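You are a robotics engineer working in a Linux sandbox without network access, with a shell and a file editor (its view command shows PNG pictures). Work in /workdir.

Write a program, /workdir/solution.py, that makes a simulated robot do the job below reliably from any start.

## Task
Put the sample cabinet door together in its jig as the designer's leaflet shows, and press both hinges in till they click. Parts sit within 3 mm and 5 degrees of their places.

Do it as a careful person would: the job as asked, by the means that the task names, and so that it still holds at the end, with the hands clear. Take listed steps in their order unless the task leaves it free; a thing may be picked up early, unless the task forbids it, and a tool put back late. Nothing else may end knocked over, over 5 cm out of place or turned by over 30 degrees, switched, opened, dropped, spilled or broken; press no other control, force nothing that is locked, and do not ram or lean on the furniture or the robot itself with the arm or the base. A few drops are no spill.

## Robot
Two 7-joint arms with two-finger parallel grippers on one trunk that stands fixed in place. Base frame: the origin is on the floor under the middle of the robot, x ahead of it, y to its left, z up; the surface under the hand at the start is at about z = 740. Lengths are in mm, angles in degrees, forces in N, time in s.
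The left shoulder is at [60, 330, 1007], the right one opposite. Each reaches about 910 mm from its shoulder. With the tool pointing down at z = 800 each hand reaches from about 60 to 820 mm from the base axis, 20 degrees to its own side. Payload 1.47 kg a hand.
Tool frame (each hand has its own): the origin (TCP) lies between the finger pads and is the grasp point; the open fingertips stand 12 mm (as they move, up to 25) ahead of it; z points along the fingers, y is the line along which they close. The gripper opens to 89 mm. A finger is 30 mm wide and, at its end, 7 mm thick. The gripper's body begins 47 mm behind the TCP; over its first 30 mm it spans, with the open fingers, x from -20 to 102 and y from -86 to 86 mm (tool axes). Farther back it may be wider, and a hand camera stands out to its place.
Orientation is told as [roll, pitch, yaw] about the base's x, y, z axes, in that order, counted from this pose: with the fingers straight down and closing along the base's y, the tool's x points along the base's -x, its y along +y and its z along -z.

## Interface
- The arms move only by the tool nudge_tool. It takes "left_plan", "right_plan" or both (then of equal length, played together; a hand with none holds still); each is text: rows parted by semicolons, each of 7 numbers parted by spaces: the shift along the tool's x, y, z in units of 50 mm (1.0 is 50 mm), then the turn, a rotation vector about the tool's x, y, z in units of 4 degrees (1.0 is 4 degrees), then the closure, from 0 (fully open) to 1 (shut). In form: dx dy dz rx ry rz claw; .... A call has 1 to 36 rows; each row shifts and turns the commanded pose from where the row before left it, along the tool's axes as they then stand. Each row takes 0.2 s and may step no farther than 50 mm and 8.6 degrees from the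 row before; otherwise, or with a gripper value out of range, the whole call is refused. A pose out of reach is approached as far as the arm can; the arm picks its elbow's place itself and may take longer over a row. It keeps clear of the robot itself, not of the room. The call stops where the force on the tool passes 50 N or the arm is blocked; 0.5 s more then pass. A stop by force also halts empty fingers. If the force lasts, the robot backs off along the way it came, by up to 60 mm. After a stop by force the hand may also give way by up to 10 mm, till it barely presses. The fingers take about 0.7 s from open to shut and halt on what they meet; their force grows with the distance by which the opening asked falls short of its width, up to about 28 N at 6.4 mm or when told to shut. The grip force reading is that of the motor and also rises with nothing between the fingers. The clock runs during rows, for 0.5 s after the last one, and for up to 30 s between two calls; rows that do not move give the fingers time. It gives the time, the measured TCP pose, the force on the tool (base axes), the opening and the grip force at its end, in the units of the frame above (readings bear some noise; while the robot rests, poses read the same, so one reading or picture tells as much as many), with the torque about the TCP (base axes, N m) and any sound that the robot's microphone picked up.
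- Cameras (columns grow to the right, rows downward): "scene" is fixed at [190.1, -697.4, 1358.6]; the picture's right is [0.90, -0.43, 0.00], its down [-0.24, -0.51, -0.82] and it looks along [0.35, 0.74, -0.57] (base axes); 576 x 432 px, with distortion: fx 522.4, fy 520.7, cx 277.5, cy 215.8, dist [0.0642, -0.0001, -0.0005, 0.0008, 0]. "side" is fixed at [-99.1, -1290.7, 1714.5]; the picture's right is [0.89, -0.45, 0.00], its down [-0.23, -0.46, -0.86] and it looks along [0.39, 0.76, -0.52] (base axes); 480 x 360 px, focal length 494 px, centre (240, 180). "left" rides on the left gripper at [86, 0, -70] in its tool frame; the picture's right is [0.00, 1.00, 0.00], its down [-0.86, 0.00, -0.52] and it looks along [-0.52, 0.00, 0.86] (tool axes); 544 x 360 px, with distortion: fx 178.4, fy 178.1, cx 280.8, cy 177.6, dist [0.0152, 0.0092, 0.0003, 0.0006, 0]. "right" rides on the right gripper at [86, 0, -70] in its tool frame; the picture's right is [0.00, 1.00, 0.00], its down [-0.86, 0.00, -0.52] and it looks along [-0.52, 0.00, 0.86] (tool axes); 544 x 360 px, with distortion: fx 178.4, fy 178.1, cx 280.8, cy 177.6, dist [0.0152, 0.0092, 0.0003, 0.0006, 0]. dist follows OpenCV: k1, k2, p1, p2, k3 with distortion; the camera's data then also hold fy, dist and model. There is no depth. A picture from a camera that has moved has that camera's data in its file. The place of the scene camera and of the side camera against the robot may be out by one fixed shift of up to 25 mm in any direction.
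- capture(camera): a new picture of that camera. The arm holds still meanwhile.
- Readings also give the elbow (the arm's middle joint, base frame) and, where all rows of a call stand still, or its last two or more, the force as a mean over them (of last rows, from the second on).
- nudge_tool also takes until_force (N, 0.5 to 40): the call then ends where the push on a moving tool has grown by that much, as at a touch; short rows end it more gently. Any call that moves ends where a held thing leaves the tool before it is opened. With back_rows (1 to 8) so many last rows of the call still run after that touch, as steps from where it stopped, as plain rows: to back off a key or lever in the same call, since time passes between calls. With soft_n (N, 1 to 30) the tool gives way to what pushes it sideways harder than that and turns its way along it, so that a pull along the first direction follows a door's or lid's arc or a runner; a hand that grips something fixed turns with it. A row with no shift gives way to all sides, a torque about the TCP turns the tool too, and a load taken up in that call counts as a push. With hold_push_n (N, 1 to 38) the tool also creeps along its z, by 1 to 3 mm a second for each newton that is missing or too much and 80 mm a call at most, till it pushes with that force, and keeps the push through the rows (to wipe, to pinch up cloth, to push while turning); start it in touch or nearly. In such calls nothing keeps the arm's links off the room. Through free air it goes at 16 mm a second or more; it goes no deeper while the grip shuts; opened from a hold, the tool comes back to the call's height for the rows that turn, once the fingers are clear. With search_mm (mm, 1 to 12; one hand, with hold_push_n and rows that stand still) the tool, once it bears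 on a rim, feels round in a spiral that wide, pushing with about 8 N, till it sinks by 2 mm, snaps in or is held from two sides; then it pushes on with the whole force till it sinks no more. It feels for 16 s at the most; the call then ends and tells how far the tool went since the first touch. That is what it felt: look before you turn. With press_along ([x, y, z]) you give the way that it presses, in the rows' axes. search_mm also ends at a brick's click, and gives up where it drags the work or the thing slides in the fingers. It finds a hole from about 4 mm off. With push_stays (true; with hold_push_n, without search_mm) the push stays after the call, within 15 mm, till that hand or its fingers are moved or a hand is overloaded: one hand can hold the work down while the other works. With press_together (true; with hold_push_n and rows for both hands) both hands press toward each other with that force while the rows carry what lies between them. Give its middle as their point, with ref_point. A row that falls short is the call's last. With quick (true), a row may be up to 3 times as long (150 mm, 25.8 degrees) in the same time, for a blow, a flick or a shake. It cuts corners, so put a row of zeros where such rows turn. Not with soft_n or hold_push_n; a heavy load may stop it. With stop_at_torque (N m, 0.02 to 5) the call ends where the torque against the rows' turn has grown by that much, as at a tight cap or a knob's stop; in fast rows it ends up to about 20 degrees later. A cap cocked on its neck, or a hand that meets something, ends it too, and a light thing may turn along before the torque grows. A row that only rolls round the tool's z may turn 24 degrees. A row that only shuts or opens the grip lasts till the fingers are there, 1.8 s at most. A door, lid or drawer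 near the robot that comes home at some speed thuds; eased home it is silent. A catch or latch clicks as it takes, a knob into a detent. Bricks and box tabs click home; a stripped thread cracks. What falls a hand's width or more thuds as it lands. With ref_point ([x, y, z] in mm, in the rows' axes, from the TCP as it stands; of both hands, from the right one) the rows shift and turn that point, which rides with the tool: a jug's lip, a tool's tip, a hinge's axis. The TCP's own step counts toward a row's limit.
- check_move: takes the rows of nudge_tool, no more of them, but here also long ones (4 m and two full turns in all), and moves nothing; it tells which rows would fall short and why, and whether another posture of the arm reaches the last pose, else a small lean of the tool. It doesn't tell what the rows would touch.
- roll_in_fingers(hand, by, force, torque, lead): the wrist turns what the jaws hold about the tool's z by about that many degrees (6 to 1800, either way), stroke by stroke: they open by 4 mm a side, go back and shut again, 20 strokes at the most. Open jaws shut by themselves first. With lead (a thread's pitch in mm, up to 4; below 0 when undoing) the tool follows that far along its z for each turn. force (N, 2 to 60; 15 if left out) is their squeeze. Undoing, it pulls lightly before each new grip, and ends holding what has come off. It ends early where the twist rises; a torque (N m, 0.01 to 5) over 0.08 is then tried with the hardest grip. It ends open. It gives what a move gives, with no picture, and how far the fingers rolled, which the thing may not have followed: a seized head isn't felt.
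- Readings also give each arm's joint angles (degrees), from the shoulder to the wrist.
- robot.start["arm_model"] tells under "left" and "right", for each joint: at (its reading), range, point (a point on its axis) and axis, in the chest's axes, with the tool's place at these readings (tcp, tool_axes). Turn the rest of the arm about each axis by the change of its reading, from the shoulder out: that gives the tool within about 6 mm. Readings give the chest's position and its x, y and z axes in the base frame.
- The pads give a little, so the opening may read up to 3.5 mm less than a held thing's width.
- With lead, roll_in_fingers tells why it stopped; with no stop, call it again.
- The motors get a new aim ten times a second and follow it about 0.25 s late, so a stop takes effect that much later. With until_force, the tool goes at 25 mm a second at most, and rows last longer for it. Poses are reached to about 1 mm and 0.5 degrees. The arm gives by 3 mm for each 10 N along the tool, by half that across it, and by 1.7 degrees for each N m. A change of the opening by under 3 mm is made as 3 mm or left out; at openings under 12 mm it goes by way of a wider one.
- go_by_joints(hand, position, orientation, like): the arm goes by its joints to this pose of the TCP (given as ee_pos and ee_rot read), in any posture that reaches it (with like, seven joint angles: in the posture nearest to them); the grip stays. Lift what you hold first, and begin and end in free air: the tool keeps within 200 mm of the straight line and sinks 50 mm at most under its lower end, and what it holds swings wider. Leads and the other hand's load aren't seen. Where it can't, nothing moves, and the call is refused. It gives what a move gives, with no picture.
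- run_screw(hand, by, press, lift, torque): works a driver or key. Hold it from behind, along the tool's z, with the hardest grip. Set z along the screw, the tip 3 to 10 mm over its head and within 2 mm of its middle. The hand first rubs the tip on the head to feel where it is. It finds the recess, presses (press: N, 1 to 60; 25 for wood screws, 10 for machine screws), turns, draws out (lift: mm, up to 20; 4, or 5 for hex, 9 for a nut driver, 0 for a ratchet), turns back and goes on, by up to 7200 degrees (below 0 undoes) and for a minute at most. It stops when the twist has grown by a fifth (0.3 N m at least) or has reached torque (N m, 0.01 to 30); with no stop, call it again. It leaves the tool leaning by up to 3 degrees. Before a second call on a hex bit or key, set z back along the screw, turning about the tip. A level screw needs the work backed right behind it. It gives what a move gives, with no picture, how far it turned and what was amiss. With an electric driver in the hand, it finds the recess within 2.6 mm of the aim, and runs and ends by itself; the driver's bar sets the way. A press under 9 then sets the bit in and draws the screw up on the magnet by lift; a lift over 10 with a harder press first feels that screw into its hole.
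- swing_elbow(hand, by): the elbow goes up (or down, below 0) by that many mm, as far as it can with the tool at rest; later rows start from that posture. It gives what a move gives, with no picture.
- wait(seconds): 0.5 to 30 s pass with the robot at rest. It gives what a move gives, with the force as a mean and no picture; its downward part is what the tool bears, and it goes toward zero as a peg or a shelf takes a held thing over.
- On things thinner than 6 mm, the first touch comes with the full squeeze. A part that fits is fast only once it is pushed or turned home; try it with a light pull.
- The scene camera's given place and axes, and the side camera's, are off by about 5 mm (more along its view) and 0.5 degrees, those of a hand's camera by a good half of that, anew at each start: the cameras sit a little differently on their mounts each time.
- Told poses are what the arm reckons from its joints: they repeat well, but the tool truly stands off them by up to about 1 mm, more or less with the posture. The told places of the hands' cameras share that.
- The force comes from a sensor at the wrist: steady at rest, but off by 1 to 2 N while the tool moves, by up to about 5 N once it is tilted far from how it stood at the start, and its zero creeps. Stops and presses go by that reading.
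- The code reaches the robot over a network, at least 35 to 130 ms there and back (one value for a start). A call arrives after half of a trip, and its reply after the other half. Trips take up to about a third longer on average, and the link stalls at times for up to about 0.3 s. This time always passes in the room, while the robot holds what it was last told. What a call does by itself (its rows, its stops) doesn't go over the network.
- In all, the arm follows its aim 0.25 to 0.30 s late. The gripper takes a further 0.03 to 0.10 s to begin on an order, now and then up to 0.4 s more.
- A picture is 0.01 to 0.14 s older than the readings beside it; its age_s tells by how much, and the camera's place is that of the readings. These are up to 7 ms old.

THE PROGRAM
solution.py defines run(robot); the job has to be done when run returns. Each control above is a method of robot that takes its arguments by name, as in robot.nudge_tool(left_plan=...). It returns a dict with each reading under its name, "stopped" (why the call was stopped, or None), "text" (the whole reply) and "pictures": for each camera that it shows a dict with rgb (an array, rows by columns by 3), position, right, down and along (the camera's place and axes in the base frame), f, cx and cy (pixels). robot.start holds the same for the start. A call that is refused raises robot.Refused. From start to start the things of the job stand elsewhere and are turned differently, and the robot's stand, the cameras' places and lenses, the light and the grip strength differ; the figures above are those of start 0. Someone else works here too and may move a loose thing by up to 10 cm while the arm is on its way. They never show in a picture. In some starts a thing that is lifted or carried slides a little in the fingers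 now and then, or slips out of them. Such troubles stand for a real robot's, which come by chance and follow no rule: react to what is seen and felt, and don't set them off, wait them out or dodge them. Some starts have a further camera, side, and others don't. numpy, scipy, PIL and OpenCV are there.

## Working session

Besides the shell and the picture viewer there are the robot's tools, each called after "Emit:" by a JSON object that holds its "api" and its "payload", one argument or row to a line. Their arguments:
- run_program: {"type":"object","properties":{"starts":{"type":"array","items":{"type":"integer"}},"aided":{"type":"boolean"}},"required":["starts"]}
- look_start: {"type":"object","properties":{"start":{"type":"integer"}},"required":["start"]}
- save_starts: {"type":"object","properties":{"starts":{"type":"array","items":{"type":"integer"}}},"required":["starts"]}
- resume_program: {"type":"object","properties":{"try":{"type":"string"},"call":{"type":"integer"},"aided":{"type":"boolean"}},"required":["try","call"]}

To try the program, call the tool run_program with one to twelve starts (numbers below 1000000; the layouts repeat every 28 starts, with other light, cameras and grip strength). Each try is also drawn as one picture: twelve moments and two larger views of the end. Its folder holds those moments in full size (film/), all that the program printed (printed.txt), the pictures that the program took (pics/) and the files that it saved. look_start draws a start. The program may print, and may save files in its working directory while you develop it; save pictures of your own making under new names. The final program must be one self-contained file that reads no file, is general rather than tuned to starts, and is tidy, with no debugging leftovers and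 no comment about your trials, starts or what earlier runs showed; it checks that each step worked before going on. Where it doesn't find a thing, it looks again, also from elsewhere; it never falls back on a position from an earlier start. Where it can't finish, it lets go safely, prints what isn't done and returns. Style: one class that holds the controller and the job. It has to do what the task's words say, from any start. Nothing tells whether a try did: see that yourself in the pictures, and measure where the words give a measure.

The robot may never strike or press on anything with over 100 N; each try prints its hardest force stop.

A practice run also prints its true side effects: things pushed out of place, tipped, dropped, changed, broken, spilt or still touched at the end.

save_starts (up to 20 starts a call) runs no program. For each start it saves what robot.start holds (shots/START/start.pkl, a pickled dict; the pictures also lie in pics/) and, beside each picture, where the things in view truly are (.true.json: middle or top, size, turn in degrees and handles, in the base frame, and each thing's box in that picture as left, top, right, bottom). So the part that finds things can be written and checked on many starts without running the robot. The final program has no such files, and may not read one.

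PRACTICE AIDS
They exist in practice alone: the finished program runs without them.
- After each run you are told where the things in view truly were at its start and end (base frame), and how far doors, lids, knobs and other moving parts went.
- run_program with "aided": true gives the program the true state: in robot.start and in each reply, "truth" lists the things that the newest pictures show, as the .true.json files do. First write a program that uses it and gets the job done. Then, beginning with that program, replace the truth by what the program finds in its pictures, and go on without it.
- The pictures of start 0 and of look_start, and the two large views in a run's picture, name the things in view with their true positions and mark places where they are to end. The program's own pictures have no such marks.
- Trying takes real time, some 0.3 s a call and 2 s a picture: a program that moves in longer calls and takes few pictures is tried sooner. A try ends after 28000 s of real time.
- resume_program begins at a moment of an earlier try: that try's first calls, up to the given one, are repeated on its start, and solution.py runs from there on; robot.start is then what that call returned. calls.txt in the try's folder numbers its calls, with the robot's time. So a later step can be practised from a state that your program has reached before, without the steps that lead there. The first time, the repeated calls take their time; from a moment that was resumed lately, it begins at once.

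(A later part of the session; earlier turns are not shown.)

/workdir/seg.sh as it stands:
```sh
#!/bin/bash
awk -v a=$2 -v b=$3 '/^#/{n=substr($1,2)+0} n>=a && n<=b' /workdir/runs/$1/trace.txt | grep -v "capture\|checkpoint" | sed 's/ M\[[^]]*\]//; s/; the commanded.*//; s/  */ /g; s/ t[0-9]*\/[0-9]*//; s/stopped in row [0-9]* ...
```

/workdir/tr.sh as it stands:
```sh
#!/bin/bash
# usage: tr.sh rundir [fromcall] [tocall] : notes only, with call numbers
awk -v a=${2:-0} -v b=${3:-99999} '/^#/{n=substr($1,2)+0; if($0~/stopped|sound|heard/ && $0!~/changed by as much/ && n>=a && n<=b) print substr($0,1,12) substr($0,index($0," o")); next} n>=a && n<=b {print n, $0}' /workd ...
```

```bash
cd /workdir && F="checkpoint\|stock \|jig moved\|in seat\|stocked"; W=130 ./tr.sh 028_start44 690 1004 | grep -v "$F"; ./seg.sh 028_start44 712 721 | grep -v ">"
```

```text
690 feel -0.08 6.22 [0.2 1. 9.9] [-2.24 0. ] False
691 feel -0.08 6.22 [-0.4 0.7 10.1] [-2.24 0.35] False
693 grip1 0.51 [3.14 -0.03 -1.77 0. 0.2 -0. ] T[-1.2 -2.8 1.3] tilt 180/0
698 grip2 0.68 [1.31 -0.01 -0.16 0. -0.07 0. ] T[0.6 -2.7 -0.5] tilt 180/1
700 feel 4.22 6.16 [-0.3 0.5 3.1] [-2.24 0.35] False
701 feel 1.92 6.25 [-0.9 0.5 6.9] [-2.24 0.35] False
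702 feel -0.38 6.27 [-0.9 0. 10.1] [-2.55 0.35] False
703 feel -0.38 6.27 [-0.8 -0.1 10. ] [-2.87 0.35] False
704 feel -0.38 6.27 [-0.4 0.1 9.9] [-3.15 0.35] False
706 grip1 0.50 [1.31 -0.03 -0.13 0. -1.35 0. ] T[0. -2.5 0.1] tilt 180/2
708 feel 4.27 6.55 [0.1 0.6 1.6] [-3.15 0.35] False
709 feel 1.97 6.58 [-0.4 0.5 6.5] [-3.15 0.35] False
710 feel -0.33 6.59 [-0.9 0.6 9.8] [-3.15 0.35] False
711 feel -0.33 6.49 [-0.2 0.1 9.5] [-3.46 0.35] False
711 left 6.49
715 -- refused go_by_joints it found no way there; nothing moved
720 SETBACK
771 examine 1 0.83 [-2. -1.63]
773 examine -1 0.70 [-3. -1.63]
775 examine 1 0.72 [-3. -2.63]
777 examine -1 0.69 [-3.79 -2.63]
777 plan right hinge the right hinge 5.83 [3.02 1.85 0.96] 8 14.00 [0.98 -0. -0.17 -22.68 -0. 12.35] [-3.79 -2.63]
780 pick 40.00 0.86 [-0.04 0.84 -0. ] -1.46
782 pick 0 0.92 [-0.45 0.32 -0. ] -1.99
791 grip1 0.24 [3.98 -0.02 1.84 -0. -1.41 -0. ] T[-3.8 -1.3 -3.3] tilt 180/1
796 grip2 0.47 [-0.04 0.04 5.36 0. -0.33 -0. ] T[0.9 -2.7 -6.6] tilt 180/0
796 sight 0.97 116 [-0.62 2.79 0.43] 0.05
796 left inf
803 SETBACK
855 examine -1 0.78 [1. 0.]
857 examine 1 0.76 [1. -1.]
857 plan right hinge the right hinge 2.99 [1.75 0. 1.24] 8 14.00 [1. 0. 0. -22.06 0. -10.67] [1. -1.]
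860 pick 40.00 0.82 [-0.44 0.69 -0. ] -0.04
862 pick 0 0.90 [0.04 1.47 -0. ] -0.46
869 grip1 0.60 [1.35 0.04 1.45 0.01 2.81 -0. ] T[0.9 -3.3 -1.2] tilt 0/3
869 sight 0.80 106 [-1.96 0.72 0.21] 0.16
871 grip1 0.59 [0.29 -0.11 0.91 0.03 1.47 0. ] T[1.8 -3.7 -1.4] tilt 0/2
871 sight 0.83 209 [-2.05 1.13 0.43] 0.22
873 feel 5.00 8.46 [0.5 -0.5 5.2] [0. 0.] False
874 feel 2.70 8.47 [0.4 -0.6 7.9] [0. 0.] False
876 grip1 0.70 [-0.08 -0.1 0.62 0.03 0.63 -0. ] T[1.5 -4. -0.9] tilt 0/1
878 feel 6.47 8.63 [0.1 -0.2 3.6] [0. 0.] False
879 feel 4.17 8.65 [0.1 -0.2 6.4] [0. 0.] False
880 feel 1.87 8.63 [0.4 -0.2 9. ] [0. 0.] False
882 grip1 0.70 [2.5 -0.1 3.29 0.03 -4.34 0. ] T[-0.2 -4.2 1. ] tilt 1/4
887 grip2 0.66 [1.53 0.03 2.76 0.01 -1.13 -0. ] T[1.5 -4.8 0.6] tilt 1/1
889 feel 6.63 7.36 [0.2 -0.3 -0.1] [0. 0.] False
890 feel 4.33 5.90 [0.1 -0.4 1.6] [0. 0.] False
891 feel 2.03 5.91 [0.3 -0.5 5.5] [0. 0.] False
892 feel -0.27 5.94 [0.2 -0.3 8.5] [0. 0.] False
894 grip1 0.54 [0.29 -0. 0.08 0.01 0.03 0. ] T[-0.3 -5.2 0.4] tilt 2/0
896 feel 3.94 5.69 [-0.2 0. 2.2] [0. 0.] False
897 feel 1.64 5.81 [-0.1 -0.1 5.4] [0. 0.] False
898 feel -0.66 5.80 [-0.1 0.1 8.3] [0. 0.] False
900 grip1 0.52 [0.23 -0.03 0.14 0.01 0.14 0. ] T[-0.2 -5.1 0.7] tilt 2/1
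902 feel 3.80 5.53 [0.2 -0.5 2.6] [0. 0.] False
903 feel 1.50 5.55 [-0.3 -0.6 6.4] [0. 0.] False
904 feel -0.80 5.58 [-0.2 -0.5 9.3] [0. 0.] False
904 left 5.58
913 SETBACK
959 plan right hinge the right hinge 5.88 [2.41 2.83 0.64] 8 14.00 [1. 0. 0. -22.06 0. -16. ] [7. -1.]
965 pick 40.00 0.92 [-1.21 -0.06 -0. ] -0.06
967 pick 0 0.94 [-0.8 0.84 -0. ] -0.35
974 grip1 0.70 [1.87 -0.08 -0.19 0.01 2.1 -0. ] T[-0.5 -2. 0.8] tilt 0/2
974 sight 0.97 30 [-0.3 4.21 -0.14] 0.04
976 grip1 0.62 [2.55 -0.04 1. -0. -1.88 -0. ] T[-0.9 -1.8 1.7] tilt 0/2
976 sight 0.94 71 [-0.31 4.25 -0.15] 0.20
978 feel 5.00 5.05 [0. 0.2 1.2] [0. 0.] False
979 feel 2.70 2.35 [0.1 0. 0.4] [0. 0.] False
980 feel 0.40 0.25 [-0.1 -0.1 0.3] [0. 0.] False
980 left 0.25
988 press 14.11 13.63 [0. 0. 0.]
989 press 11.11 10.63 [0. 0.4 -0.1]
990 press 8.11 7.83 [0.3 0.3 -0.1]
991 press 5.11 4.33 [0. 0.4 -0.2]
992 press 2.11 1.93 [0.3 0.4 -0.1]
993 press -0.89 1.33 [-0.2 0.2 3. ]
994 press -3.89 1.23 [-0.4 -0.2 6.3]
995 press -6.89 1.13 [-0.7 0. 9.5]
996 press -9.89 0.93 [-1.2 -0.4 13.5]
997 press -12.89 1.13 [-1.6 -0.8 17. ]
998 press -15.89 1.13 [-1.6 -1. 20.6]
#999 t1547/1 o0.0 heard: snap
999 press -18.89 0.23 [-1.9 -1. 23.5]
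1000 pressed 0.23
#712 nudge right p[589.1, -158.6, 1000.1] F[1.7, 0.0, -1.0] o13.7
#713 go_by right p[527.2, -234.3, 989.3] F[1.4, 0.3, -1.3] o13.7 [ 68 25 -35 155 45 -74 8] dq 2
#714 go_by right p[572.0, -277.4, 902.8] F[0.8, 0.5, -1.3] o13.7 [ 42 14 -21 150 37 -41 11] dq 2
#715 go_by right p[571.1, -301.9, 887.2] F[0.9, -0.7, -1.3] o13.7 [ 22 3 -15 147 19 -7 24] dq 8
-- refused go_by_joints it found no way there; nothing moved
#716 go_by right p[537.0, -320.7, 852.5] F[0.4, -0.4, -1.7] o13.7 [ 8 3 -7 142 9 16 -19] dq 1
#717 go_by right p[480.4, -363.3, 838.1] F[0.1, -0.3, -1.6] o13.7 [ 4 3 -8 137 0 40 -63] dq 8
#718 nudge right u3 p[480.7, -362.6, 779.2] F[0.0, -0.7, -1.3] o13.7 STOP
#719 nudge right p[480.7, -362.7, 779.2] F[0.0, -0.8, -1.1] o25.5
#720 nudge right p[480.5, -362.9, 819.0] F[-0.1, -0.5, -1.4] o25.5
#721 nudge right p[480.1, -362.5, 899.2] F[-0.3, -0.5, -1.4] o25.5
```

```bash
cd /workdir && F="checkpoint\|stock \|jig moved\|in seat\|stocked"; W=150 ./tr.sh 028_start46 500 700 | grep -v "$F"; ./seg.sh 028_start46 645 650 | grep -v ">"
```

```text
500 feel 1.10 2.25 [0.2 -0.4 0. ] [0. 0.] False
501 feel -1.20 1.35 [0.3 -1.2 2.3] [0. 0.] False
502 feel -3.50 1.35 [-1. 0.3 6.7] [0. -0.42] False
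502 left 1.35
505 seated 1.00
509 examine -1 0.84 [-0.44 0. ]
511 examine 1 0.88 [-0.44 0.82]
513 examine -1 0.88 [-0.44 0.82]
516 examine 1 0.89 [-0.44 1.82]
516 plan right hinge the right hinge 8.18 [3.28 2.34 2.57] 8 14.00 [0.94 -0. -0.34 -23.55 -0. 5.91] [-0.44 1.82]
521 pick 40.00 1.00 [-0.06 -0.66 -0. ] -0.08
523 pick 0 1.00 [-0.18 -0.62 -0. ] -0.31
530 grip1 0.49 [-0.4 0.18 -0.69 -0.02 -1.76 -0. ] T[0.8 -0.9 1.2] tilt 1/2
530 sight 0.96 152 [0.41 -0.06 0.39] 0.13
530 left inf
536 SETBACK
575 early hinge 7.45 6.76
575 plan right hinge the right hinge 7.19 [3.36 2.15 1.69] 8 14.00 [0.94 -0. -0.34 -23.55 -0. 8.57] [-0.44 2.82]
580 pick 40.00 1.00 [-0.25 -0.59 0. ] -0.09
582 pick 0 1.00 [-0.43 -0.56 0. ] -0.06
589 grip1 0.50 [1.07 0.06 -2.19 -0. -5.55 -0. ] T[0.2 -1.8 2.2] tilt 1/5
594 grip2 0.76 [-0.85 0.05 -0.99 -0. 0.33 0. ] T[-0.1 0.2 0.7] tilt 1/1
594 sight 0.95 156 [0.07 -0.11 0.39] 0.16
594 left inf
600 SETBACK
639 early hinge 7.45 6.76
639 plan right hinge the right hinge 6.12 [2.42 1.6 2.1 ] 8 14.00 [0.98 -0. -0.17 -22.68 -0. 9.69] [-0.44 3.82]
644 pick 40.00 0.99 [-0.18 -0.3 0. ] 0.12
646 pick 0 0.49 [-0.18 -0.3 0. ] 0.12
649 left inf
649 SETBACK
689 early hinge 7.46 6.77
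695 examine 1 0.92 [0. 1.]
697 examine 1 0.92 [0. 2.]
697 plan right hinge the left hinge 3.53 [1.51 0.27 1.74] 8 14.00 [1. -0. 0. -21.06 -0. 8. ] [0. 2.]
#645 nudge right u6 p[611.3, -378.4, 808.6] F[0.2, 0.3, -0.2] o36.6
#647 nudge right u6 p[611.6, -385.4, 770.1] F[-0.2, 0.2, -0.3] o36.6
#648 nudge right p[611.6, -385.1, 770.0] F[-0.4, 0.0, -0.2] o0.0
#649 nudge right p[611.6, -385.1, 770.0] F[0.0, 0.3, -0.2] o36.6
#650 nudge right p[482.7, -386.6, 899.2] F[0.5, 0.3, -0.6] o36.6
```

```bash
cd /workdir && ls && wc -l src/*.py && cat src/a_const.py src/b_geom.py src/c_arm.py
```

```text
__pycache__
build.sh
dev
dv.py
e1.py
e2.py
e3.py
e4.py
ed.py
geo.py
meas.py
mont.py
pics
rs.sh
runs
sb.sh
seg.sh
shots
solution.py
src
start0
t1.py
t10.py
t11.py
t12.py
t2.py
t3.py
t4.py
t5.py
t6.py
t7.py
t8.py
t9.py
tr.sh
trace.txt
truth.py
v
    18 src/a_const.py
   175 src/b_geom.py
   144 src/c_arm.py
   181 src/d_vision.py
    87 src/e_shapes.py
   542 src/f_find.py
    81 src/g_grips.py
    50 src/h_seats.py
   354 src/m_control.py
   195 src/n_plan.py
   127 src/o_handle.py
    89 src/p_job.py
   183 src/q_hands.py
   183 src/r_job.py
  2409 total
"""Assembles the sample cabinet door in its jig and presses both hinges in.

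Lengths are in mm. A pose is a 4x4 matrix. A box is a pose whose axes are scaled to its half
sizes, so a pose times a stack of boxes moves them. The jig's frame has its origin on the board
under the middle of the knob stile, x away from the robot and y toward the knob.
"""
import copy
import itertools
from types import SimpleNamespace

import cv2
import numpy as np
from scipy.sparse.csgraph import dijkstra
from scipy.spatial.transform import Rotation

HANDS = ("left", "right")
X, Y, Z = np.eye(3)
TOOL_DOWN = np.diag([-1.0, 1.0, -1.0])


# ------------------------------------------------------------------------------------ geometry

def pose(position=(0, 0, 0), rotation=None):
    result = np.eye(4)
    result[:3, 3] = position
    if rotation is not None:
        result[:3, :3] = rotation
    return result


def shift(x=0.0, y=0.0, z=0.0):
    return pose((x, y, z))


def turn(axis, degrees):
    return pose(rotation=Rotation.from_rotvec(np.multiply(axis, degrees), degrees=True).as_matrix())


def inverse(frame):
    return np.linalg.inv(frame)


def apply(frame, points):
    """Points moved by one pose, or by each of a stack of poses."""
    points = np.asarray(points, float)
    origin = frame[..., :3, 3] if points.ndim == 1 else frame[..., None, :3, 3]
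    return points @ np.swapaxes(frame[..., :3, :3], -1, -2) + origin


def unit(vector):
    vector = np.asarray(vector, float)
    return vector / np.linalg.norm(vector, axis=-1, keepdims=True).clip(1e-9)


def twisted(frame, twist):
    """The pose shifted along, and turned (radians) about, its own axes."""
    return frame @ pose(twist[:3], Rotation.from_rotvec(twist[3:]).as_matrix())


def twist_between(start, end):
    step = inverse(start) @ end
    return np.r_[step[:3, 3], Rotation.from_matrix(step[:3, :3]).as_rotvec()]


def apart(first, second):
    """Distance and angle (degrees) between two poses."""
    twist = twist_between(first, second)
    return np.linalg.norm(twist[:3]), np.degrees(np.linalg.norm(twist[3:]))


def box(x, y, z):
    """A box from its ranges along the axes; a single number is a range either side of zero."""
    spans = np.array([(-span, span) if np.isscalar(span) else span for span in (x, y, z)], float)
    return pose(spans.mean(1), np.diag(np.abs(spans[:, 1] - spans[:, 0]) / 2))


def box_parts(boxes):
    half = np.linalg.norm(boxes[..., :3, :3], axis=-2)
    return boxes[..., :3, 3], boxes[..., :3, :3] / half[..., None, :], half


def box_skin(boxes, spacing):
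    """Points that cover the faces of the boxes."""
    points = []
    for solid in boxes:
        half = box_parts(solid)[2]
        ticks = [np.linspace(-1, 1, int(np.ceil(2 * h / spacing)) + 1) for h in half]
        grid = np.stack(np.meshgrid(*ticks), -1).reshape(-1, 3)
        points.append(apply(solid, grid[np.abs(grid).max(1) == 1]))
    return np.concatenate(points)


def box_distance(points, boxes, limit):
    """Each point's signed distance to the nearest box, told no farther than the limit."""
    flat = np.ascontiguousarray(points.reshape(-1, 3).T, np.float32)
    nearest = np.full(flat.shape[1], limit, np.float32)
    low, high = flat.min(1), flat.max(1)
    for centre, axes, half in zip(*box_parts(boxes)):
        extent = np.abs(axes) @ half + limit
        if (centre - extent > high).any() or (centre + extent < low).any():
            continue
        near = np.flatnonzero(flat[2] < np.float32(centre[2] + extent[2]))
        for axis in (1, 0):
            near = near[np.abs(flat[axis, near] - np.float32(centre[axis])) < extent[axis]]
        over = np.abs(axes.T @ (flat[:, near] - centre[:, None])) - half[:, None]
        distance = np.linalg.norm(over.clip(0), axis=0) + over.max(0, initial=-np.inf).clip(max=0)
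        nearest[near] = np.minimum(nearest[near], distance)
    return nearest.reshape(points.shape[:-1])


def box_gaps(movers, sweeps, boxes, limit=12.0):
    """How far each mover stays from the boxes at least, while it is shifted by its sweep."""
    sweeps = np.broadcast_to(sweeps, movers.shape[:-2] + (3,)).reshape(-1, 3, 1) / 2
    flat = movers.reshape(-1, 4, 4)[:, :3]
    spans = np.concatenate([flat[..., :3], sweeps, flat[..., 3:] + sweeps], 2).T.astype(np.float32, order="C")
    extents = np.abs(spans[:4]).sum(0) + limit
    low, high = spans[4] - extents, spans[4] + extents
    lowest, highest = low.min(1, initial=np.inf), high.max(1, initial=-np.inf)
    gaps = np.full(len(flat), limit)
    first, second = np.triu_indices(4, 1)
    for centre, axes, half in zip(*(values.astype(np.float32) for values in box_parts(boxes))):
        bottom, top = centre - np.abs(axes) @ half, centre + np.abs(axes) @ half
        if (bottom > highest).any() or (top < lowest).any():
            continue
        near = np.flatnonzero(((low < top[:, None]) & (high > bottom[:, None])).all(0) & (gaps > 0))
        local = axes.T @ spans[..., near]
        edges, offsets = local[:4], local[4] - (centre @ axes)[:, None]
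        beyond = np.abs(offsets) - half[:, None]
        faces = (beyond - np.abs(edges).sum(0)).max(0)
        open_cases = (faces < gaps[near]) & (beyond.max(0) > 0) & ((beyond > -50).sum(0) > 1)
        edges, offsets = edges[..., open_cases], offsets[:, open_cases]
        normals = np.concatenate([np.cross(edges[first], edges[second], axis=1)]
                                 + [np.cross(axis, edges, axisb=1, axisc=1) for axis in np.eye(3, dtype=np.float32)])
        reach = half @ np.abs(normals) + sum(np.abs((normals * edge).sum(1)) for edge in edges)
        others = (np.abs((normals * offsets).sum(1)) - reach) / np.sqrt((normals ** 2).sum(1) + 1e-6)
        faces[open_cases] = np.maximum(faces[open_cases], others.max(0))
        gaps[near] = np.minimum(gaps[near], faces)
    return gaps.reshape(movers.shape[:-2])


def shrunk(boxes, by):
    _, axes, half = box_parts(boxes)
    result = boxes.copy()
    result[..., :3, :3] = axes * (half - by).clip(0.5)[..., None, :]
    return result


def hidden(eye, points, boxes, grow=0.0):
    """Which points the boxes hide from the eye."""
    if not len(boxes) or not len(points):
        return np.zeros(len(points), bool)
    centre, axes, half = box_parts(boxes)
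    start = np.einsum("bi,bij->bj", eye - centre, axes)[:, :, None]
    way = np.swapaxes(axes, 1, 2) @ (points - eye).T
    way[np.abs(way) < 1e-9] = 1e-9
    middle, spread = -start / way, (half + grow)[:, :, None] / np.abs(way)
    enter, leave = (middle - spread).max(1), (middle + spread).min(1)
    return ((enter < leave) & (enter < 1) & (enter > 0)).any(0)


def first_hits(eye, sights, boxes):
    """How far each line of sight goes before it meets a box, and the index of that box."""
    depths, hits = np.full(len(sights), 2000, np.float32), np.full(len(sights), len(boxes))
    for index, (centre, axes, half) in enumerate(zip(*box_parts(boxes))):
        ways = np.float32(axes.T @ sights.T)
        ways[np.abs(ways) < 1e-9] = 1e-9
        middle = np.float32((centre - eye) @ axes)[:, None] / ways
        spread = np.float32(half)[:, None] / np.abs(ways)
        enter, leave = (middle - spread).max(0), (middle + spread).min(0)
        nearer = (enter < leave) & (enter > 0) & (enter < depths)
        depths[nearer], hits[nearer] = enter[nearer], index
    return depths, hits


def box_edges(solid, top_only=False):
    corners = np.array(list(itertools.product((-1, 1), repeat=3)))
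    pairs = [(a, b) for a, b in itertools.combinations(corners, 2)
             if (a != b).sum() == 1 and (not top_only or a[2] == b[2] == 1)]
    return apply(solid, np.reshape(pairs, (-1, 3))).reshape(-1, 2, 3)


def edge_samples(edges, spacing):
    """Points along the edges, clear of their ends, with the edges' directions."""
    points, tangents = [], []
    for start, end in edges:
        count = max(1, round(np.linalg.norm(end - start) / spacing))
        points.append(start + ((np.arange(count) + 1) / (count + 1))[:, None] * (end - start))
        tangents.append(np.tile(unit(end - start), (count, 1)))
    return np.concatenate(points), np.concatenate(tangents)


def other_hand(hand):
    return HANDS[1 - HANDS.index(hand)]


# ------------------------------------------------------------------------------------- the arms

# Balls that fill the links of the upright right arm: joints before the link, middle from the
# shoulder, radius. The left arm is its mirror image.
LINK_BALLS = np.array([
    (0, 0, 0, -200, 62), (0, 0, 0, -100, 55), (1, 0, 0, 0, 58), (2, 0, 70, 0, 52),
    (2, 0, 70, 90, 50), (2, 0, 10, 140, 52), (3, 0, 0, 200, 52), (3, 45, 55, 250, 48),
    (3, 52, 55, 293, 48), (4, 52, -10, 293, 48), (4, 52, -78, 293, 46), (4, 15, -78, 345, 44),
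    (4, -25, -70, 400, 46), (4, -25, 0, 415, 50), (5, -25, 0, 490, 47), (5, -25, -45, 545, 40),
    (5, -25, -58, 590, 36), (5, -25, -55, 635, 42), (6, -25, 5, 635, 46), (6, -65, 0, 635, 46),
    (6, -101, 0, 625, 47), (6, -101, 0, 680, 44), (7, -101, 0, 720, 48)], float)
JOINT_WEIGHTS = np.array([1.5, 1.5, 1.2, 1.2, 0.7, 0.7, 0.3])
ARM_REACH = 649.0
WRIST_LENGTH, WRIST_OFFSET = 247.0, 76.0
FULL_OPENING = 88.8
CAMERA_MOUNT = pose((86.2, 0, -69.9), Rotation.from_euler("ZX", (90, -31.14), degrees=True).as_matrix())


def fingertip(opening):
    """How far the fingertips stand ahead of the TCP."""
    return np.sqrt(55.0 ** 2 - (opening / 2 - 9) ** 2) - 29.9


def gripper_boxes(opening):
    """The gripper in its tool frame: the two pads first, the camera last."""
    gap, tip = opening / 2, fingertip(opening)
    fingers = [((-15, 15), (gap, gap + 7), (tip - 38, tip)),
               ((-12, 12), (gap + 5, gap + 9.5), (tip - 38, tip - 9)),
               ((-15, 15), (gap - 1, gap + 21), (tip - 62, tip - 36)),
               ((-9, 9), (gap + 10, gap + 32), (tip - 70, tip - 52)),
               ((-9, 9), (40, 52 + 0.77 * gap), (-90, tip - 63))]
    solids = [box(x, np.multiply(side, y), z) for x, y, z in fingers for side in (-1, 1)]
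    return np.array(solids + [
        box(21, 50, (-80, -47)), box(31, 50, (-115, -80)), box(38, 48, (-150, -115)),
        box((-59, -30), 16, (-135, -87)), box((30, 85), 7, (-140, -85)),
        CAMERA_MOUNT @ box(14, 13, (-28, 0))])


def gripper_sweep(first, last):
    """The room that the gripper needs while its opening goes from one width to another."""
    openings = np.linspace(first, last, 2 + int(abs(last - first) / 30))
    return np.concatenate([gripper_boxes(opening)[:10] for opening in openings[1:]] + [gripper_boxes(first)])


def arm_model(told, chest, mirrored):
    axes = unit(told["axis"])
    cross = np.swapaxes(np.cross(axes[:, None], np.eye(3)), 1, 2)
    left, _, right = np.linalg.svd(np.transpose(told["tool_axes"]))
    arm = SimpleNamespace(
        at=np.array(told["at"]), range=np.array(told["range"]), axes=axes, cross=cross,
        points=np.add(told["point"], chest), tool=pose(np.add(told["tcp"], chest), left @ right),
        sign=-1.0 if mirrored else 1.0, ball_links=LINK_BALLS[:, 0].astype(int))
    upright = link_frames(arm, np.zeros((1, 7)))[0, arm.ball_links]
    middles = arm.points[0] + LINK_BALLS[:, 1:4] * (1, arm.sign, 1)
    arm.balls = np.einsum("bij,bj->bi", inverse(upright), np.c_[middles, np.ones(len(middles))])
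    return arm


def link_frames(arm, joints):
    """For each posture, how the base and each of the seven links has moved from the told one."""
    angles = np.radians(joints - arm.at)[..., None, None]
    rotations = (np.eye(3) + np.sin(angles) * arm.cross
                 + (1 - np.cos(angles)) * (arm.cross @ arm.cross))
    frames = np.tile(np.eye(4), (len(joints), 8, 1, 1))
    frames[:, 1:, :3, :3] = rotations
    frames[:, 1:, :3, 3] = arm.points - np.einsum("njab,jb->nja", rotations, arm.points)
    for link in range(2, 8):
        frames[:, link] = frames[:, link - 1] @ frames[:, link]
    return frames


def tool_poses(arm, joints):
    return link_frames(arm, joints)[:, 7] @ arm.tool


def link_balls(arm, joints):
    frames = link_frames(arm, joints)[:, arm.ball_links, :3]
    return np.einsum("nbij,bj->nbi", frames, arm.balls)


def tool_and_jacobian(arm, joints):
    """The tool's poses and their Jacobians, with 300 mm counted as one radian."""
    frames = link_frames(arm, joints)
    tool = frames[:, 7] @ arm.tool
    axes = np.einsum("njab,jb->nja", frames[:, :7, :3, :3], arm.axes)
    points = np.einsum("njab,jb->nja", frames[:, :7, :3, :3], arm.points) + frames[:, :7, :3, 3]
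    linear = np.cross(axes, tool[:, None, :3, 3] - points) / 300
    return tool, np.swapaxes(np.concatenate([linear, axes], 2), 1, 2)


def solve_joints(arm, targets, seeds, rounds=45):
    """Damped least squares from each seed to its target: the postures, and which arrived."""
    joints = np.array(seeds, float)
    arrived = np.zeros(len(joints), bool)
    for _ in range(rounds):
        busy = np.flatnonzero(~arrived)
        if not len(busy):
            break
        tool, jacobian = tool_and_jacobian(arm, joints[busy])
        goal = targets[busy]
        error = np.c_[(goal[:, :3, 3] - tool[:, :3, 3]) / 300, Rotation.from_matrix(
            goal[:, :3, :3] @ np.swapaxes(tool[:, :3, :3], 1, 2)).as_rotvec()]
        arrived[busy] = np.linalg.norm(error, axis=1) < 1e-3
        transposed = np.swapaxes(jacobian, 1, 2)
        step = (transposed @ np.linalg.solve(jacobian @ transposed + 1e-3 * np.eye(6),
                                             error[..., None]))[..., 0]
        step *= np.minimum(1, 0.4 / np.abs(step).max(1, keepdims=True).clip(1e-9))
        joints[busy] = np.clip(joints[busy] + np.degrees(step),
                               arm.range[:, 0] + 6, arm.range[:, 1] - 6)
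    return joints, arrived


def within_reach(arm, targets):
    """A quick test: whether the wrist could lie within the arm's length of the shoulder."""
    along = targets[:, :3, 2]
    offset = targets[:, :3, 3] - WRIST_LENGTH * along - arm.points[0]
    ahead = np.einsum("ni,ni->n", offset, along)
    aside = np.linalg.norm(offset - ahead[:, None] * along, axis=1)
    return np.hypot(ahead, aside - WRIST_OFFSET) < ARM_REACH - 4


def posture_seeds(arm, targets):
    """Elbow-up postures to start from, several for each target."""
    wrist = targets[:, :3, 3] - WRIST_LENGTH * targets[:, :3, 2] - arm.points[0]
    heading = arm.sign * np.degrees(np.arctan2(wrist[:, 1], wrist[:, 0]))
    shapes = np.array([(-0.7 * elbow, 25, elbow, 100, roll, bend, 0) for elbow in (0, -35, 35)
                       for roll, bend in ((0, 60), (0, -35), (105, 70), (-105, 70))], float)
    seeds = np.tile(shapes, (len(targets), 1, 1))
    seeds[..., 0] += heading[:, None]
    tools = tool_poses(arm, seeds.reshape(-1, 7)).reshape(len(targets), -1, 4, 4)
    left = np.swapaxes(tools[..., :3, :3], -1, -2) @ targets[:, None, :3, :3]
    roll = np.arctan2(left[..., 1, 0] - left[..., 0, 1], left[..., 0, 0] + left[..., 1, 1])
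    seeds[..., 6] = np.clip(arm.sign * np.degrees(roll), -160, 160)
    return seeds


def posture_cost(arm, joints):
    """Small for postures far from the joints' ends and from singularities, elbow up."""
    spare = np.minimum(joints - arm.range[:, 0], arm.range[:, 1] - joints)
    weakest = np.linalg.svd(tool_and_jacobian(arm, joints)[1], compute_uv=False)[:, -1]
    return ((((28 - spare).clip(0) / 12) ** 2).sum(1) + ((0.2 - weakest).clip(0) / 0.08) ** 2
            + (joints[:, 2] / 50) ** 2)
```

```bash
cd /workdir && cat src/d_vision.py src/e_shapes.py
```

```text
# --------------------------------------------------------------------------------------- seeing

# The outline of one open finger as its hand's camera sees it, in the tool's frame.
FINGER_OUTLINE = np.array([
    ((-14.1, 44.4, -20), (-14.1, 44.4, 7)), ((-11, 44.4, 9.8), (11, 44.4, 9.8)),
    ((14, 47.4, 11.2), (14, 50.9, 11.2)), ((15, 52.1, 2), (15, 52.1, 9)),
    ((12, 55.2, -22), (12, 55.2, -2))])


def make_view(picture, hand, tool, mount, opening):
    """A hand camera's picture, with the boxes of the gripper that stands in it."""
    image = np.asarray(picture["rgb"], np.float32)
    return SimpleNamespace(
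        hand=hand, paint=None, image=image * np.float32(200 / np.percentile(image.max(2), 97)),
        tool=tool, camera=tool @ mount, gripper=tool @ gripper_boxes(opening)[:-2],
        focal=np.array([picture["f"], picture.get("fy", picture["f"])]),
        centre=np.array([picture["cx"], picture["cy"]]),
        distortion=np.array(picture.get("dist", np.zeros(5)), float))


def project(view, points):
    """The pixels of points; those behind or far beside the camera fall outside the picture."""
    local = (points - view.camera[:3, 3]) @ view.camera[:3, :3]
    depth = local[..., 2].clip(1e-3)
    x, y = (local[..., 0] / depth).clip(-3, 3), (local[..., 1] / depth).clip(-3, 3)
    k1, k2, p1, p2, k3 = view.distortion
    square = x * x + y * y
    radial = 1 + square * (k1 + square * (k2 + square * k3))
    return view.centre + view.focal * np.stack([
        x * radial + 2 * p1 * x * y + p2 * (square + 2 * x * x),
        y * radial + 2 * p2 * x * y + p1 * (square + 2 * y * y)], -1)


def undistort(view, pixels):
    """Pixels as points on the plane one unit ahead of the camera."""
    matrix = np.array([(view.focal[0], 0, view.centre[0]), (0, view.focal[1], view.centre[1]), Z])
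    pixels = np.asarray(pixels, float).reshape(-1, 1, 2)
    return cv2.undistortPoints(pixels, matrix, view.distortion).reshape(-1, 2)


def rays(view, pixels):
    flat = undistort(view, pixels)
    return unit(np.c_[flat, np.ones(len(flat))] @ view.camera[:3, :3].T)


def colours(view, pixels):
    grid = np.asarray(pixels, np.float32).reshape(len(pixels), -1, 2)
    values = cv2.remap(view.image, grid, None, cv2.INTER_CUBIC, borderMode=cv2.BORDER_REPLICATE)
    return values.reshape(pixels.shape[:-1] + (3,))


def visible(view, points, solids):
    """Which points the picture shows, with the solids and the gripper in the way."""
    pixels = project(view, points)
    seen = ((pixels > 3) & (pixels < np.array(view.image.shape[1::-1]) - 4)).all(1)
    eye = view.camera[:3, 3]
    seen[seen] = ~hidden(eye, points[seen], view.gripper, grow=1.0)
    seen[seen] = ~hidden(eye, points[seen], solids, grow=-0.25)
    return seen


def edge_matches(view, points, tangents, reach):
    """Searches the picture across each model edge, up to reach pixels either way.

    Gives the pixels that each point moves across its edge per mm along the base's axes, and the
    offsets and weights of the three strongest edges found there. In a view with a paint, only
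    edges that have this colour on one side count.
    """
    pixels = project(view, points[:, None] + np.r_[np.zeros((1, 3)), np.eye(3) * 0.1])
    slopes = (pixels[:, 1:] - pixels[:, :1]) / 0.1
    along = unit(np.einsum("ni,nij->nj", tangents, slopes))
    across = along[:, ::-1] * (1, -1)
    steps = np.arange(-reach - 1.5, reach + 1.51, 0.5)
    strips = colours(view, pixels[:, 0, None, None] + steps[:, None] * across[:, None, None]
                     + np.array([-1.5, 0, 1.5])[:, None, None] * along[:, None, None])
    profile = strips.mean(1)
    rise = (profile[:, 4:] + profile[:, 3:-1] - profile[:, 1:-3] - profile[:, :-4]) / 3
    slant = np.linalg.norm(strips[:, 2, 2:-2] - strips[:, 0, 2:-2], axis=-1) / 3
    strength = np.linalg.norm(rise, axis=-1)
    before, middle, after = strength[:, :-2], strength[:, 1:-1], strength[:, 2:]
    peaks = np.where((middle > before) & (middle >= after), middle - 1.5 * slant[:, 1:-1], 0)
    if view.paint is not None:
        painted = (warmth(profile) / warmth(view.paint) > 0.5) & (profile[..., 1] > 0.6 * view.paint[1])
        peaks = peaks * (painted[:, :-6] | painted[:, 6:])
    offsets = steps[3:-3] + 0.25 * (before - after) / np.minimum(before - 2 * middle + after, -1e-6)
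    best = np.argsort(-peaks, axis=1)[:, :3]
    peaks = (np.take_along_axis(peaks, best, 1) - 2).clip(0)
    offsets = np.where(peaks > 0, np.take_along_axis(offsets, best, 1), 99)
    return np.einsum("nij,nj->ni", slopes, across), offsets, peaks / (peaks + 10)


def twist_slopes(frame, points, slopes):
    """How the edge offsets change with a twist of the frame that carries the points."""
    moment = np.cross(points - frame[:3, 3], slopes)
    return np.c_[slopes @ frame[:3, :3], moment @ frame[:3, :3]]


def robust_step(design, offsets, weights, spread, prior_step, prior_sigma):
    """The change that lays most model edges on picture edges, narrowing in from the spread."""
    step = np.zeros(design.shape[1])
    for sigma in spread * np.array([1, 1, 0.7, 0.5, 0.5]):
        misses = offsets - (design @ step)[:, None]
        belief = weights * np.exp(-0.5 * (misses / sigma) ** 2)
        belief *= weights / (belief.sum(1, keepdims=True) + 0.1) / (1 + sigma ** 2)
        information = design.T @ (design * belief.sum(1)[:, None]) + np.diag(prior_sigma ** -2.0)
        pull = design.T @ (belief * misses).sum(1) + (prior_step - step) / prior_sigma ** 2
        step += np.linalg.solve(information, pull)
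    return step


def shape_matches(view, shape, frame, solids, reach):
    """The shape's edge points that the view shows, and their matches in it."""
    points, tangents = shape.outline(apply(inverse(frame), view.camera[:3, 3]))
    points, tangents = apply(frame, points), tangents @ frame[:3, :3].T
    seen = visible(view, points, np.concatenate([solids, frame @ shape.screens]))
    if seen.sum() < 3:
        return np.zeros((0, 3)), np.zeros((0, 3)), np.zeros((0, 3)), np.zeros((0, 3))
    return (points[seen], *edge_matches(view, points[seen], tangents[seen], reach))


def fit_pose(views, shape, frame, solids, slack=(20, 20), reaches=(8, 4, 2, 2)):
    """Lays the shape on the pictures' edges. Slack is how far (mm, degrees) it may be off."""
    start = frame
    sigma = np.r_[np.broadcast_to(slack[0], 3), np.radians(np.broadcast_to(slack[1], 3))]
    for reach in reaches:
        matches = [shape_matches(view, shape, frame, solids, reach) for view in views]
        points, slopes, offsets, weights = map(np.concatenate, zip(*matches))
        frame = twisted(frame, robust_step(twist_slopes(frame, points, slopes), offsets, weights,
                                           reach / 2, twist_between(frame, start), sigma))
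    return frame


def support(views, shape, frame, solids, tolerance=1.0):
    """The share of the shape's visible edge points that lie on edges, and their number."""
    matches = [shape_matches(view, shape, frame, solids, 2) for view in views]
    _, _, offsets, weights = map(np.concatenate, zip(*matches))
    hits = ((np.abs(offsets) < tolerance) * (2 * weights).clip(0, 1)).max(1, initial=0)
    return hits.sum() / max(len(hits), 20), len(hits)


def calibrate(views, shape, frame, solids):
    """Fits a fixed shape together with the way each hand's camera sits on its mount.

    The shape settles how the cameras are turned, the open fingers how they are shifted.
    """
    mounts, start = dict.fromkeys(HANDS, CAMERA_MOUNT), frame
    fingers, directions = edge_samples(np.r_[FINGER_OUTLINE, FINGER_OUTLINE * (1, -1, 1)], 3)
    sigma = np.r_[[20, 20, 2], np.radians([0.1, 0.1, 3]), np.tile([3] * 3 + [0.005] * 3, 2)]
    for stage, reach in enumerate((8, 6, 4, 6, 4, 3, 2, 2)):
        rows = []
        for view in views:
            view.camera = view.tool @ mounts[view.hand]
            matches = [(1, *shape_matches(view, shape, frame, solids, reach))]
            if stage > 2:
                points = apply(view.tool, fingers)
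                matches.append((0, points, *edge_matches(
                    view, points, directions @ view.tool[:3, :3].T, reach)))
            for on_shape, points, slopes, offsets, weights in matches:
                mount = -twist_slopes(view.camera, points, slopes)
                rows.append((np.hstack([on_shape * twist_slopes(frame, points, slopes)]
                                       + [mount * (hand == view.hand) for hand in HANDS]),
                             offsets, weights))
        back = [twist_between(frame, start)] + [
            twist_between(mounts[hand], CAMERA_MOUNT) for hand in HANDS]
        step = robust_step(*map(np.concatenate, zip(*rows)), reach / 2, np.concatenate(back), sigma)
        frame = twisted(frame, step[:6])
        for hand, twist in zip(HANDS, step[6:].reshape(2, 6)):
            mounts[hand] = twisted(mounts[hand], twist)
    for view in views:
        view.camera = view.tool @ mounts[view.hand]
    return frame, mounts


def plan_view(view, frame, x_range, y_range, step):
    """The picture laid on the frame's xy plane, rows along x, and where it covers that plane."""
    x, y = np.meshgrid(np.arange(*x_range, step), np.arange(*y_range, step), indexing="ij")
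    points = apply(frame, np.stack([x, y, np.zeros(x.shape)], -1).reshape(-1, 3))
    image = colours(view, project(view, points).reshape(x.shape + (2,)))
    return image, visible(view, points, NO_BOXES).reshape(x.shape)


# -------------------------------------------------------------------------------------- the kit

def make_shape(solids, edges, spacing, **details):
    """A thing's boxes, the main one first, and the points on its edges that pictures show."""
    samples = edge_samples(np.concatenate(edges), spacing)
    return SimpleNamespace(**{"solids": np.array(solids), "screens": np.array(solids),
                              "outline": lambda eye: samples, **details})


def ring(radius, corners=16):
    angles = np.linspace(0, 2 * np.pi, corners + 1)
    points = radius / np.cos(np.pi / corners) * np.c_[np.cos(angles), np.sin(angles), 0 * angles]
    return np.stack([points[:-1], points[1:]], 1)


NO_BOXES = np.zeros((0, 4, 4))
TABLE_HEIGHT, BOARD_THICKNESS, STILE_HEIGHT = 740.0, 9.0, 45.0
BOARD = box((-170, 190), 390, (-BOARD_THICKNESS, 0))
JIG_BLOCKS = np.array(
    [shift(x, y) @ box(14.5, 20, (0, 24)) for x in (-25.5, 25.5) for y in (-120, 80)]
    + [shift(0, y) @ box(30, 5.5, (0, 16)) for y in (-206.5, 206.5)]
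    + [shift(x, -272) @ box(16, 25, (0, 20)) for x in (-105, -5, 95)]
    + [shift(x, -352) @ box(14, 14, (0, 8)) for x in (-80, 0)])
RACK_PLACES = np.array([shift(x, 310, 20) for x in range(-130, 141, 54)])
RACKS = np.array([place @ box((4.4 * side, 13 * side), 40, (-20, -8))
                  for place in RACK_PLACES for side in (-1, 1)])
KNOB = box((-41, -11), (135, 165), (7, 37))
KNOB_STILE_BODY = box(11, 200, (0, STILE_HEIGHT))
KNOB_STILE = make_shape([KNOB_STILE_BODY], [
    box_edges(KNOB_STILE_BODY, True), box_edges(box(4.5, 191.5, (0, STILE_HEIGHT)), True)], 5)
JIG = make_shape([KNOB_STILE_BODY, KNOB, *JIG_BLOCKS], [
    box_edges(solid, True) for solid in (KNOB_STILE_BODY, BOARD, *JIG_BLOCKS)], 6)
ROOM = np.array([
    BOARD, box((-247, 450), 500, (-700, -BOARD_THICKNESS)), box(1500, (505, 700), 1500),
    box((455, 700), 1500, 1500), box((-135, 700), (-1200, -508), (-700, 170)),
    box((-40, 700), (-1200, -570), (170, 300))])
TRUNK = np.array([box((-200, 175), 460, (600, 742)), box((-120, -10), 50, (742, 1800))])
LEAFLET_SHEET = turn(Y, 31) @ box((0, 4), 210, (0, 310))
LEAFLET = make_shape([LEAFLET_SHEET, box((100, 190), 210, (0, 160))], [
    apply(LEAFLET_SHEET, [(-1, -1, 1), (-1, -1, -1), (-1, -1, -1), (-1, 1, -1), (-1, 1, -1),
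                          (-1, 1, 1)]).reshape(-1, 2, 3)], 8, screens=NO_BOXES)

# A part's own frame is the jig's frame moved to the part's middle, as the part sits in the door.
RAIL_PITCH, RAIL_LENGTH, TENON_LENGTH, GROOVE_DEPTH = 177.5, 107.0, 18.0, 8.0
RAIL_BODY = box(11, 22.5, RAIL_LENGTH / 2)
TENONS = np.array([shift(z=end * 62.5) @ box(4, 13.5, TENON_LENGTH / 2) for end in (-1, 1)])
TENON_EDGES = np.array(
    [((x, y, end * 55), (x, y, end * 69)) for x in (-4, 4) for y in (-13.5, 13.5) for end in (-1, 1)]
    + [((x, -11, end * 71.5), (x, 11, end * 71.5)) for x in (-1.5, 1.5) for end in (-1, 1)])
RAIL = make_shape([RAIL_BODY, *TENONS], [box_edges(RAIL_BODY), TENON_EDGES], 5, name="rail",
                  symmetries=[np.eye(4), turn(Y, 180)],
                  screens=np.array([RAIL_BODY, *(TENONS @ box(1, 1, 0.72))]))
SLAT_BODY = box(4, 73, 20)
SLAT = make_shape([SLAT_BODY], [box_edges(SLAT_BODY)], 4, name="slat",
                  symmetries=[np.eye(4)] + [turn(axis, 180) for axis in (X, Y, Z)])
SLAT_ENDS = make_shape([SLAT_BODY], [[edge for edge in box_edges(SLAT_BODY) if edge[0, 1] == edge[1, 1]]], 3)
STILE_BODY = box(11, 200, STILE_HEIGHT / 2)
HOLE_PLACES = np.array([(0, y, STILE_HEIGHT / 2) for y in (-130, 130)])
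HOLE_EDGES = np.concatenate([ring(7.0) + place for place in HOLE_PLACES])
HOLES = make_shape([STILE_BODY], [HOLE_EDGES], 3)
STILE = make_shape([STILE_BODY], [box_edges(STILE_BODY), HOLE_EDGES], 6, name="hinge stile",
                   symmetries=[np.eye(4), turn(Z, 180)])
HINGE_RADIUS, HINGE_LENGTH = 7.0, 32.0


def hinge_outline(eye):
    """The rim of the barrel as seen from the eye: its two sides and the arcs at its ends."""
    facing = np.arctan2(eye[1], eye[0])
    side = np.arccos(HINGE_RADIUS / max(np.hypot(*eye[:2]), HINGE_RADIUS))
    points, tangents = [], []
    for angle in (facing - side, facing + side):
        for z in np.arange(-13, 14, 2.0):
            points.append((HINGE_RADIUS * np.cos(angle), HINGE_RADIUS * np.sin(angle), z))
            tangents.append(Z)
    for z in (-15.0, 15.0):
        away = np.pi * (np.sign(z) * eye[2] > 15)
        for angle in facing + away + np.linspace(-1, 1, 7):
            points.append((HINGE_RADIUS * np.cos(angle), HINGE_RADIUS * np.sin(angle), z))
            tangents.append((-np.sin(angle), np.cos(angle), 0))
    return np.array(points), np.array(tangents)


HINGE = SimpleNamespace(name="hinge", screens=NO_BOXES, outline=hinge_outline,
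                        symmetries=[turn(Z, spin) for spin in range(0, 360, 30)],
                        solids=box(HINGE_RADIUS, HINGE_RADIUS, HINGE_LENGTH / 2)[None])
```

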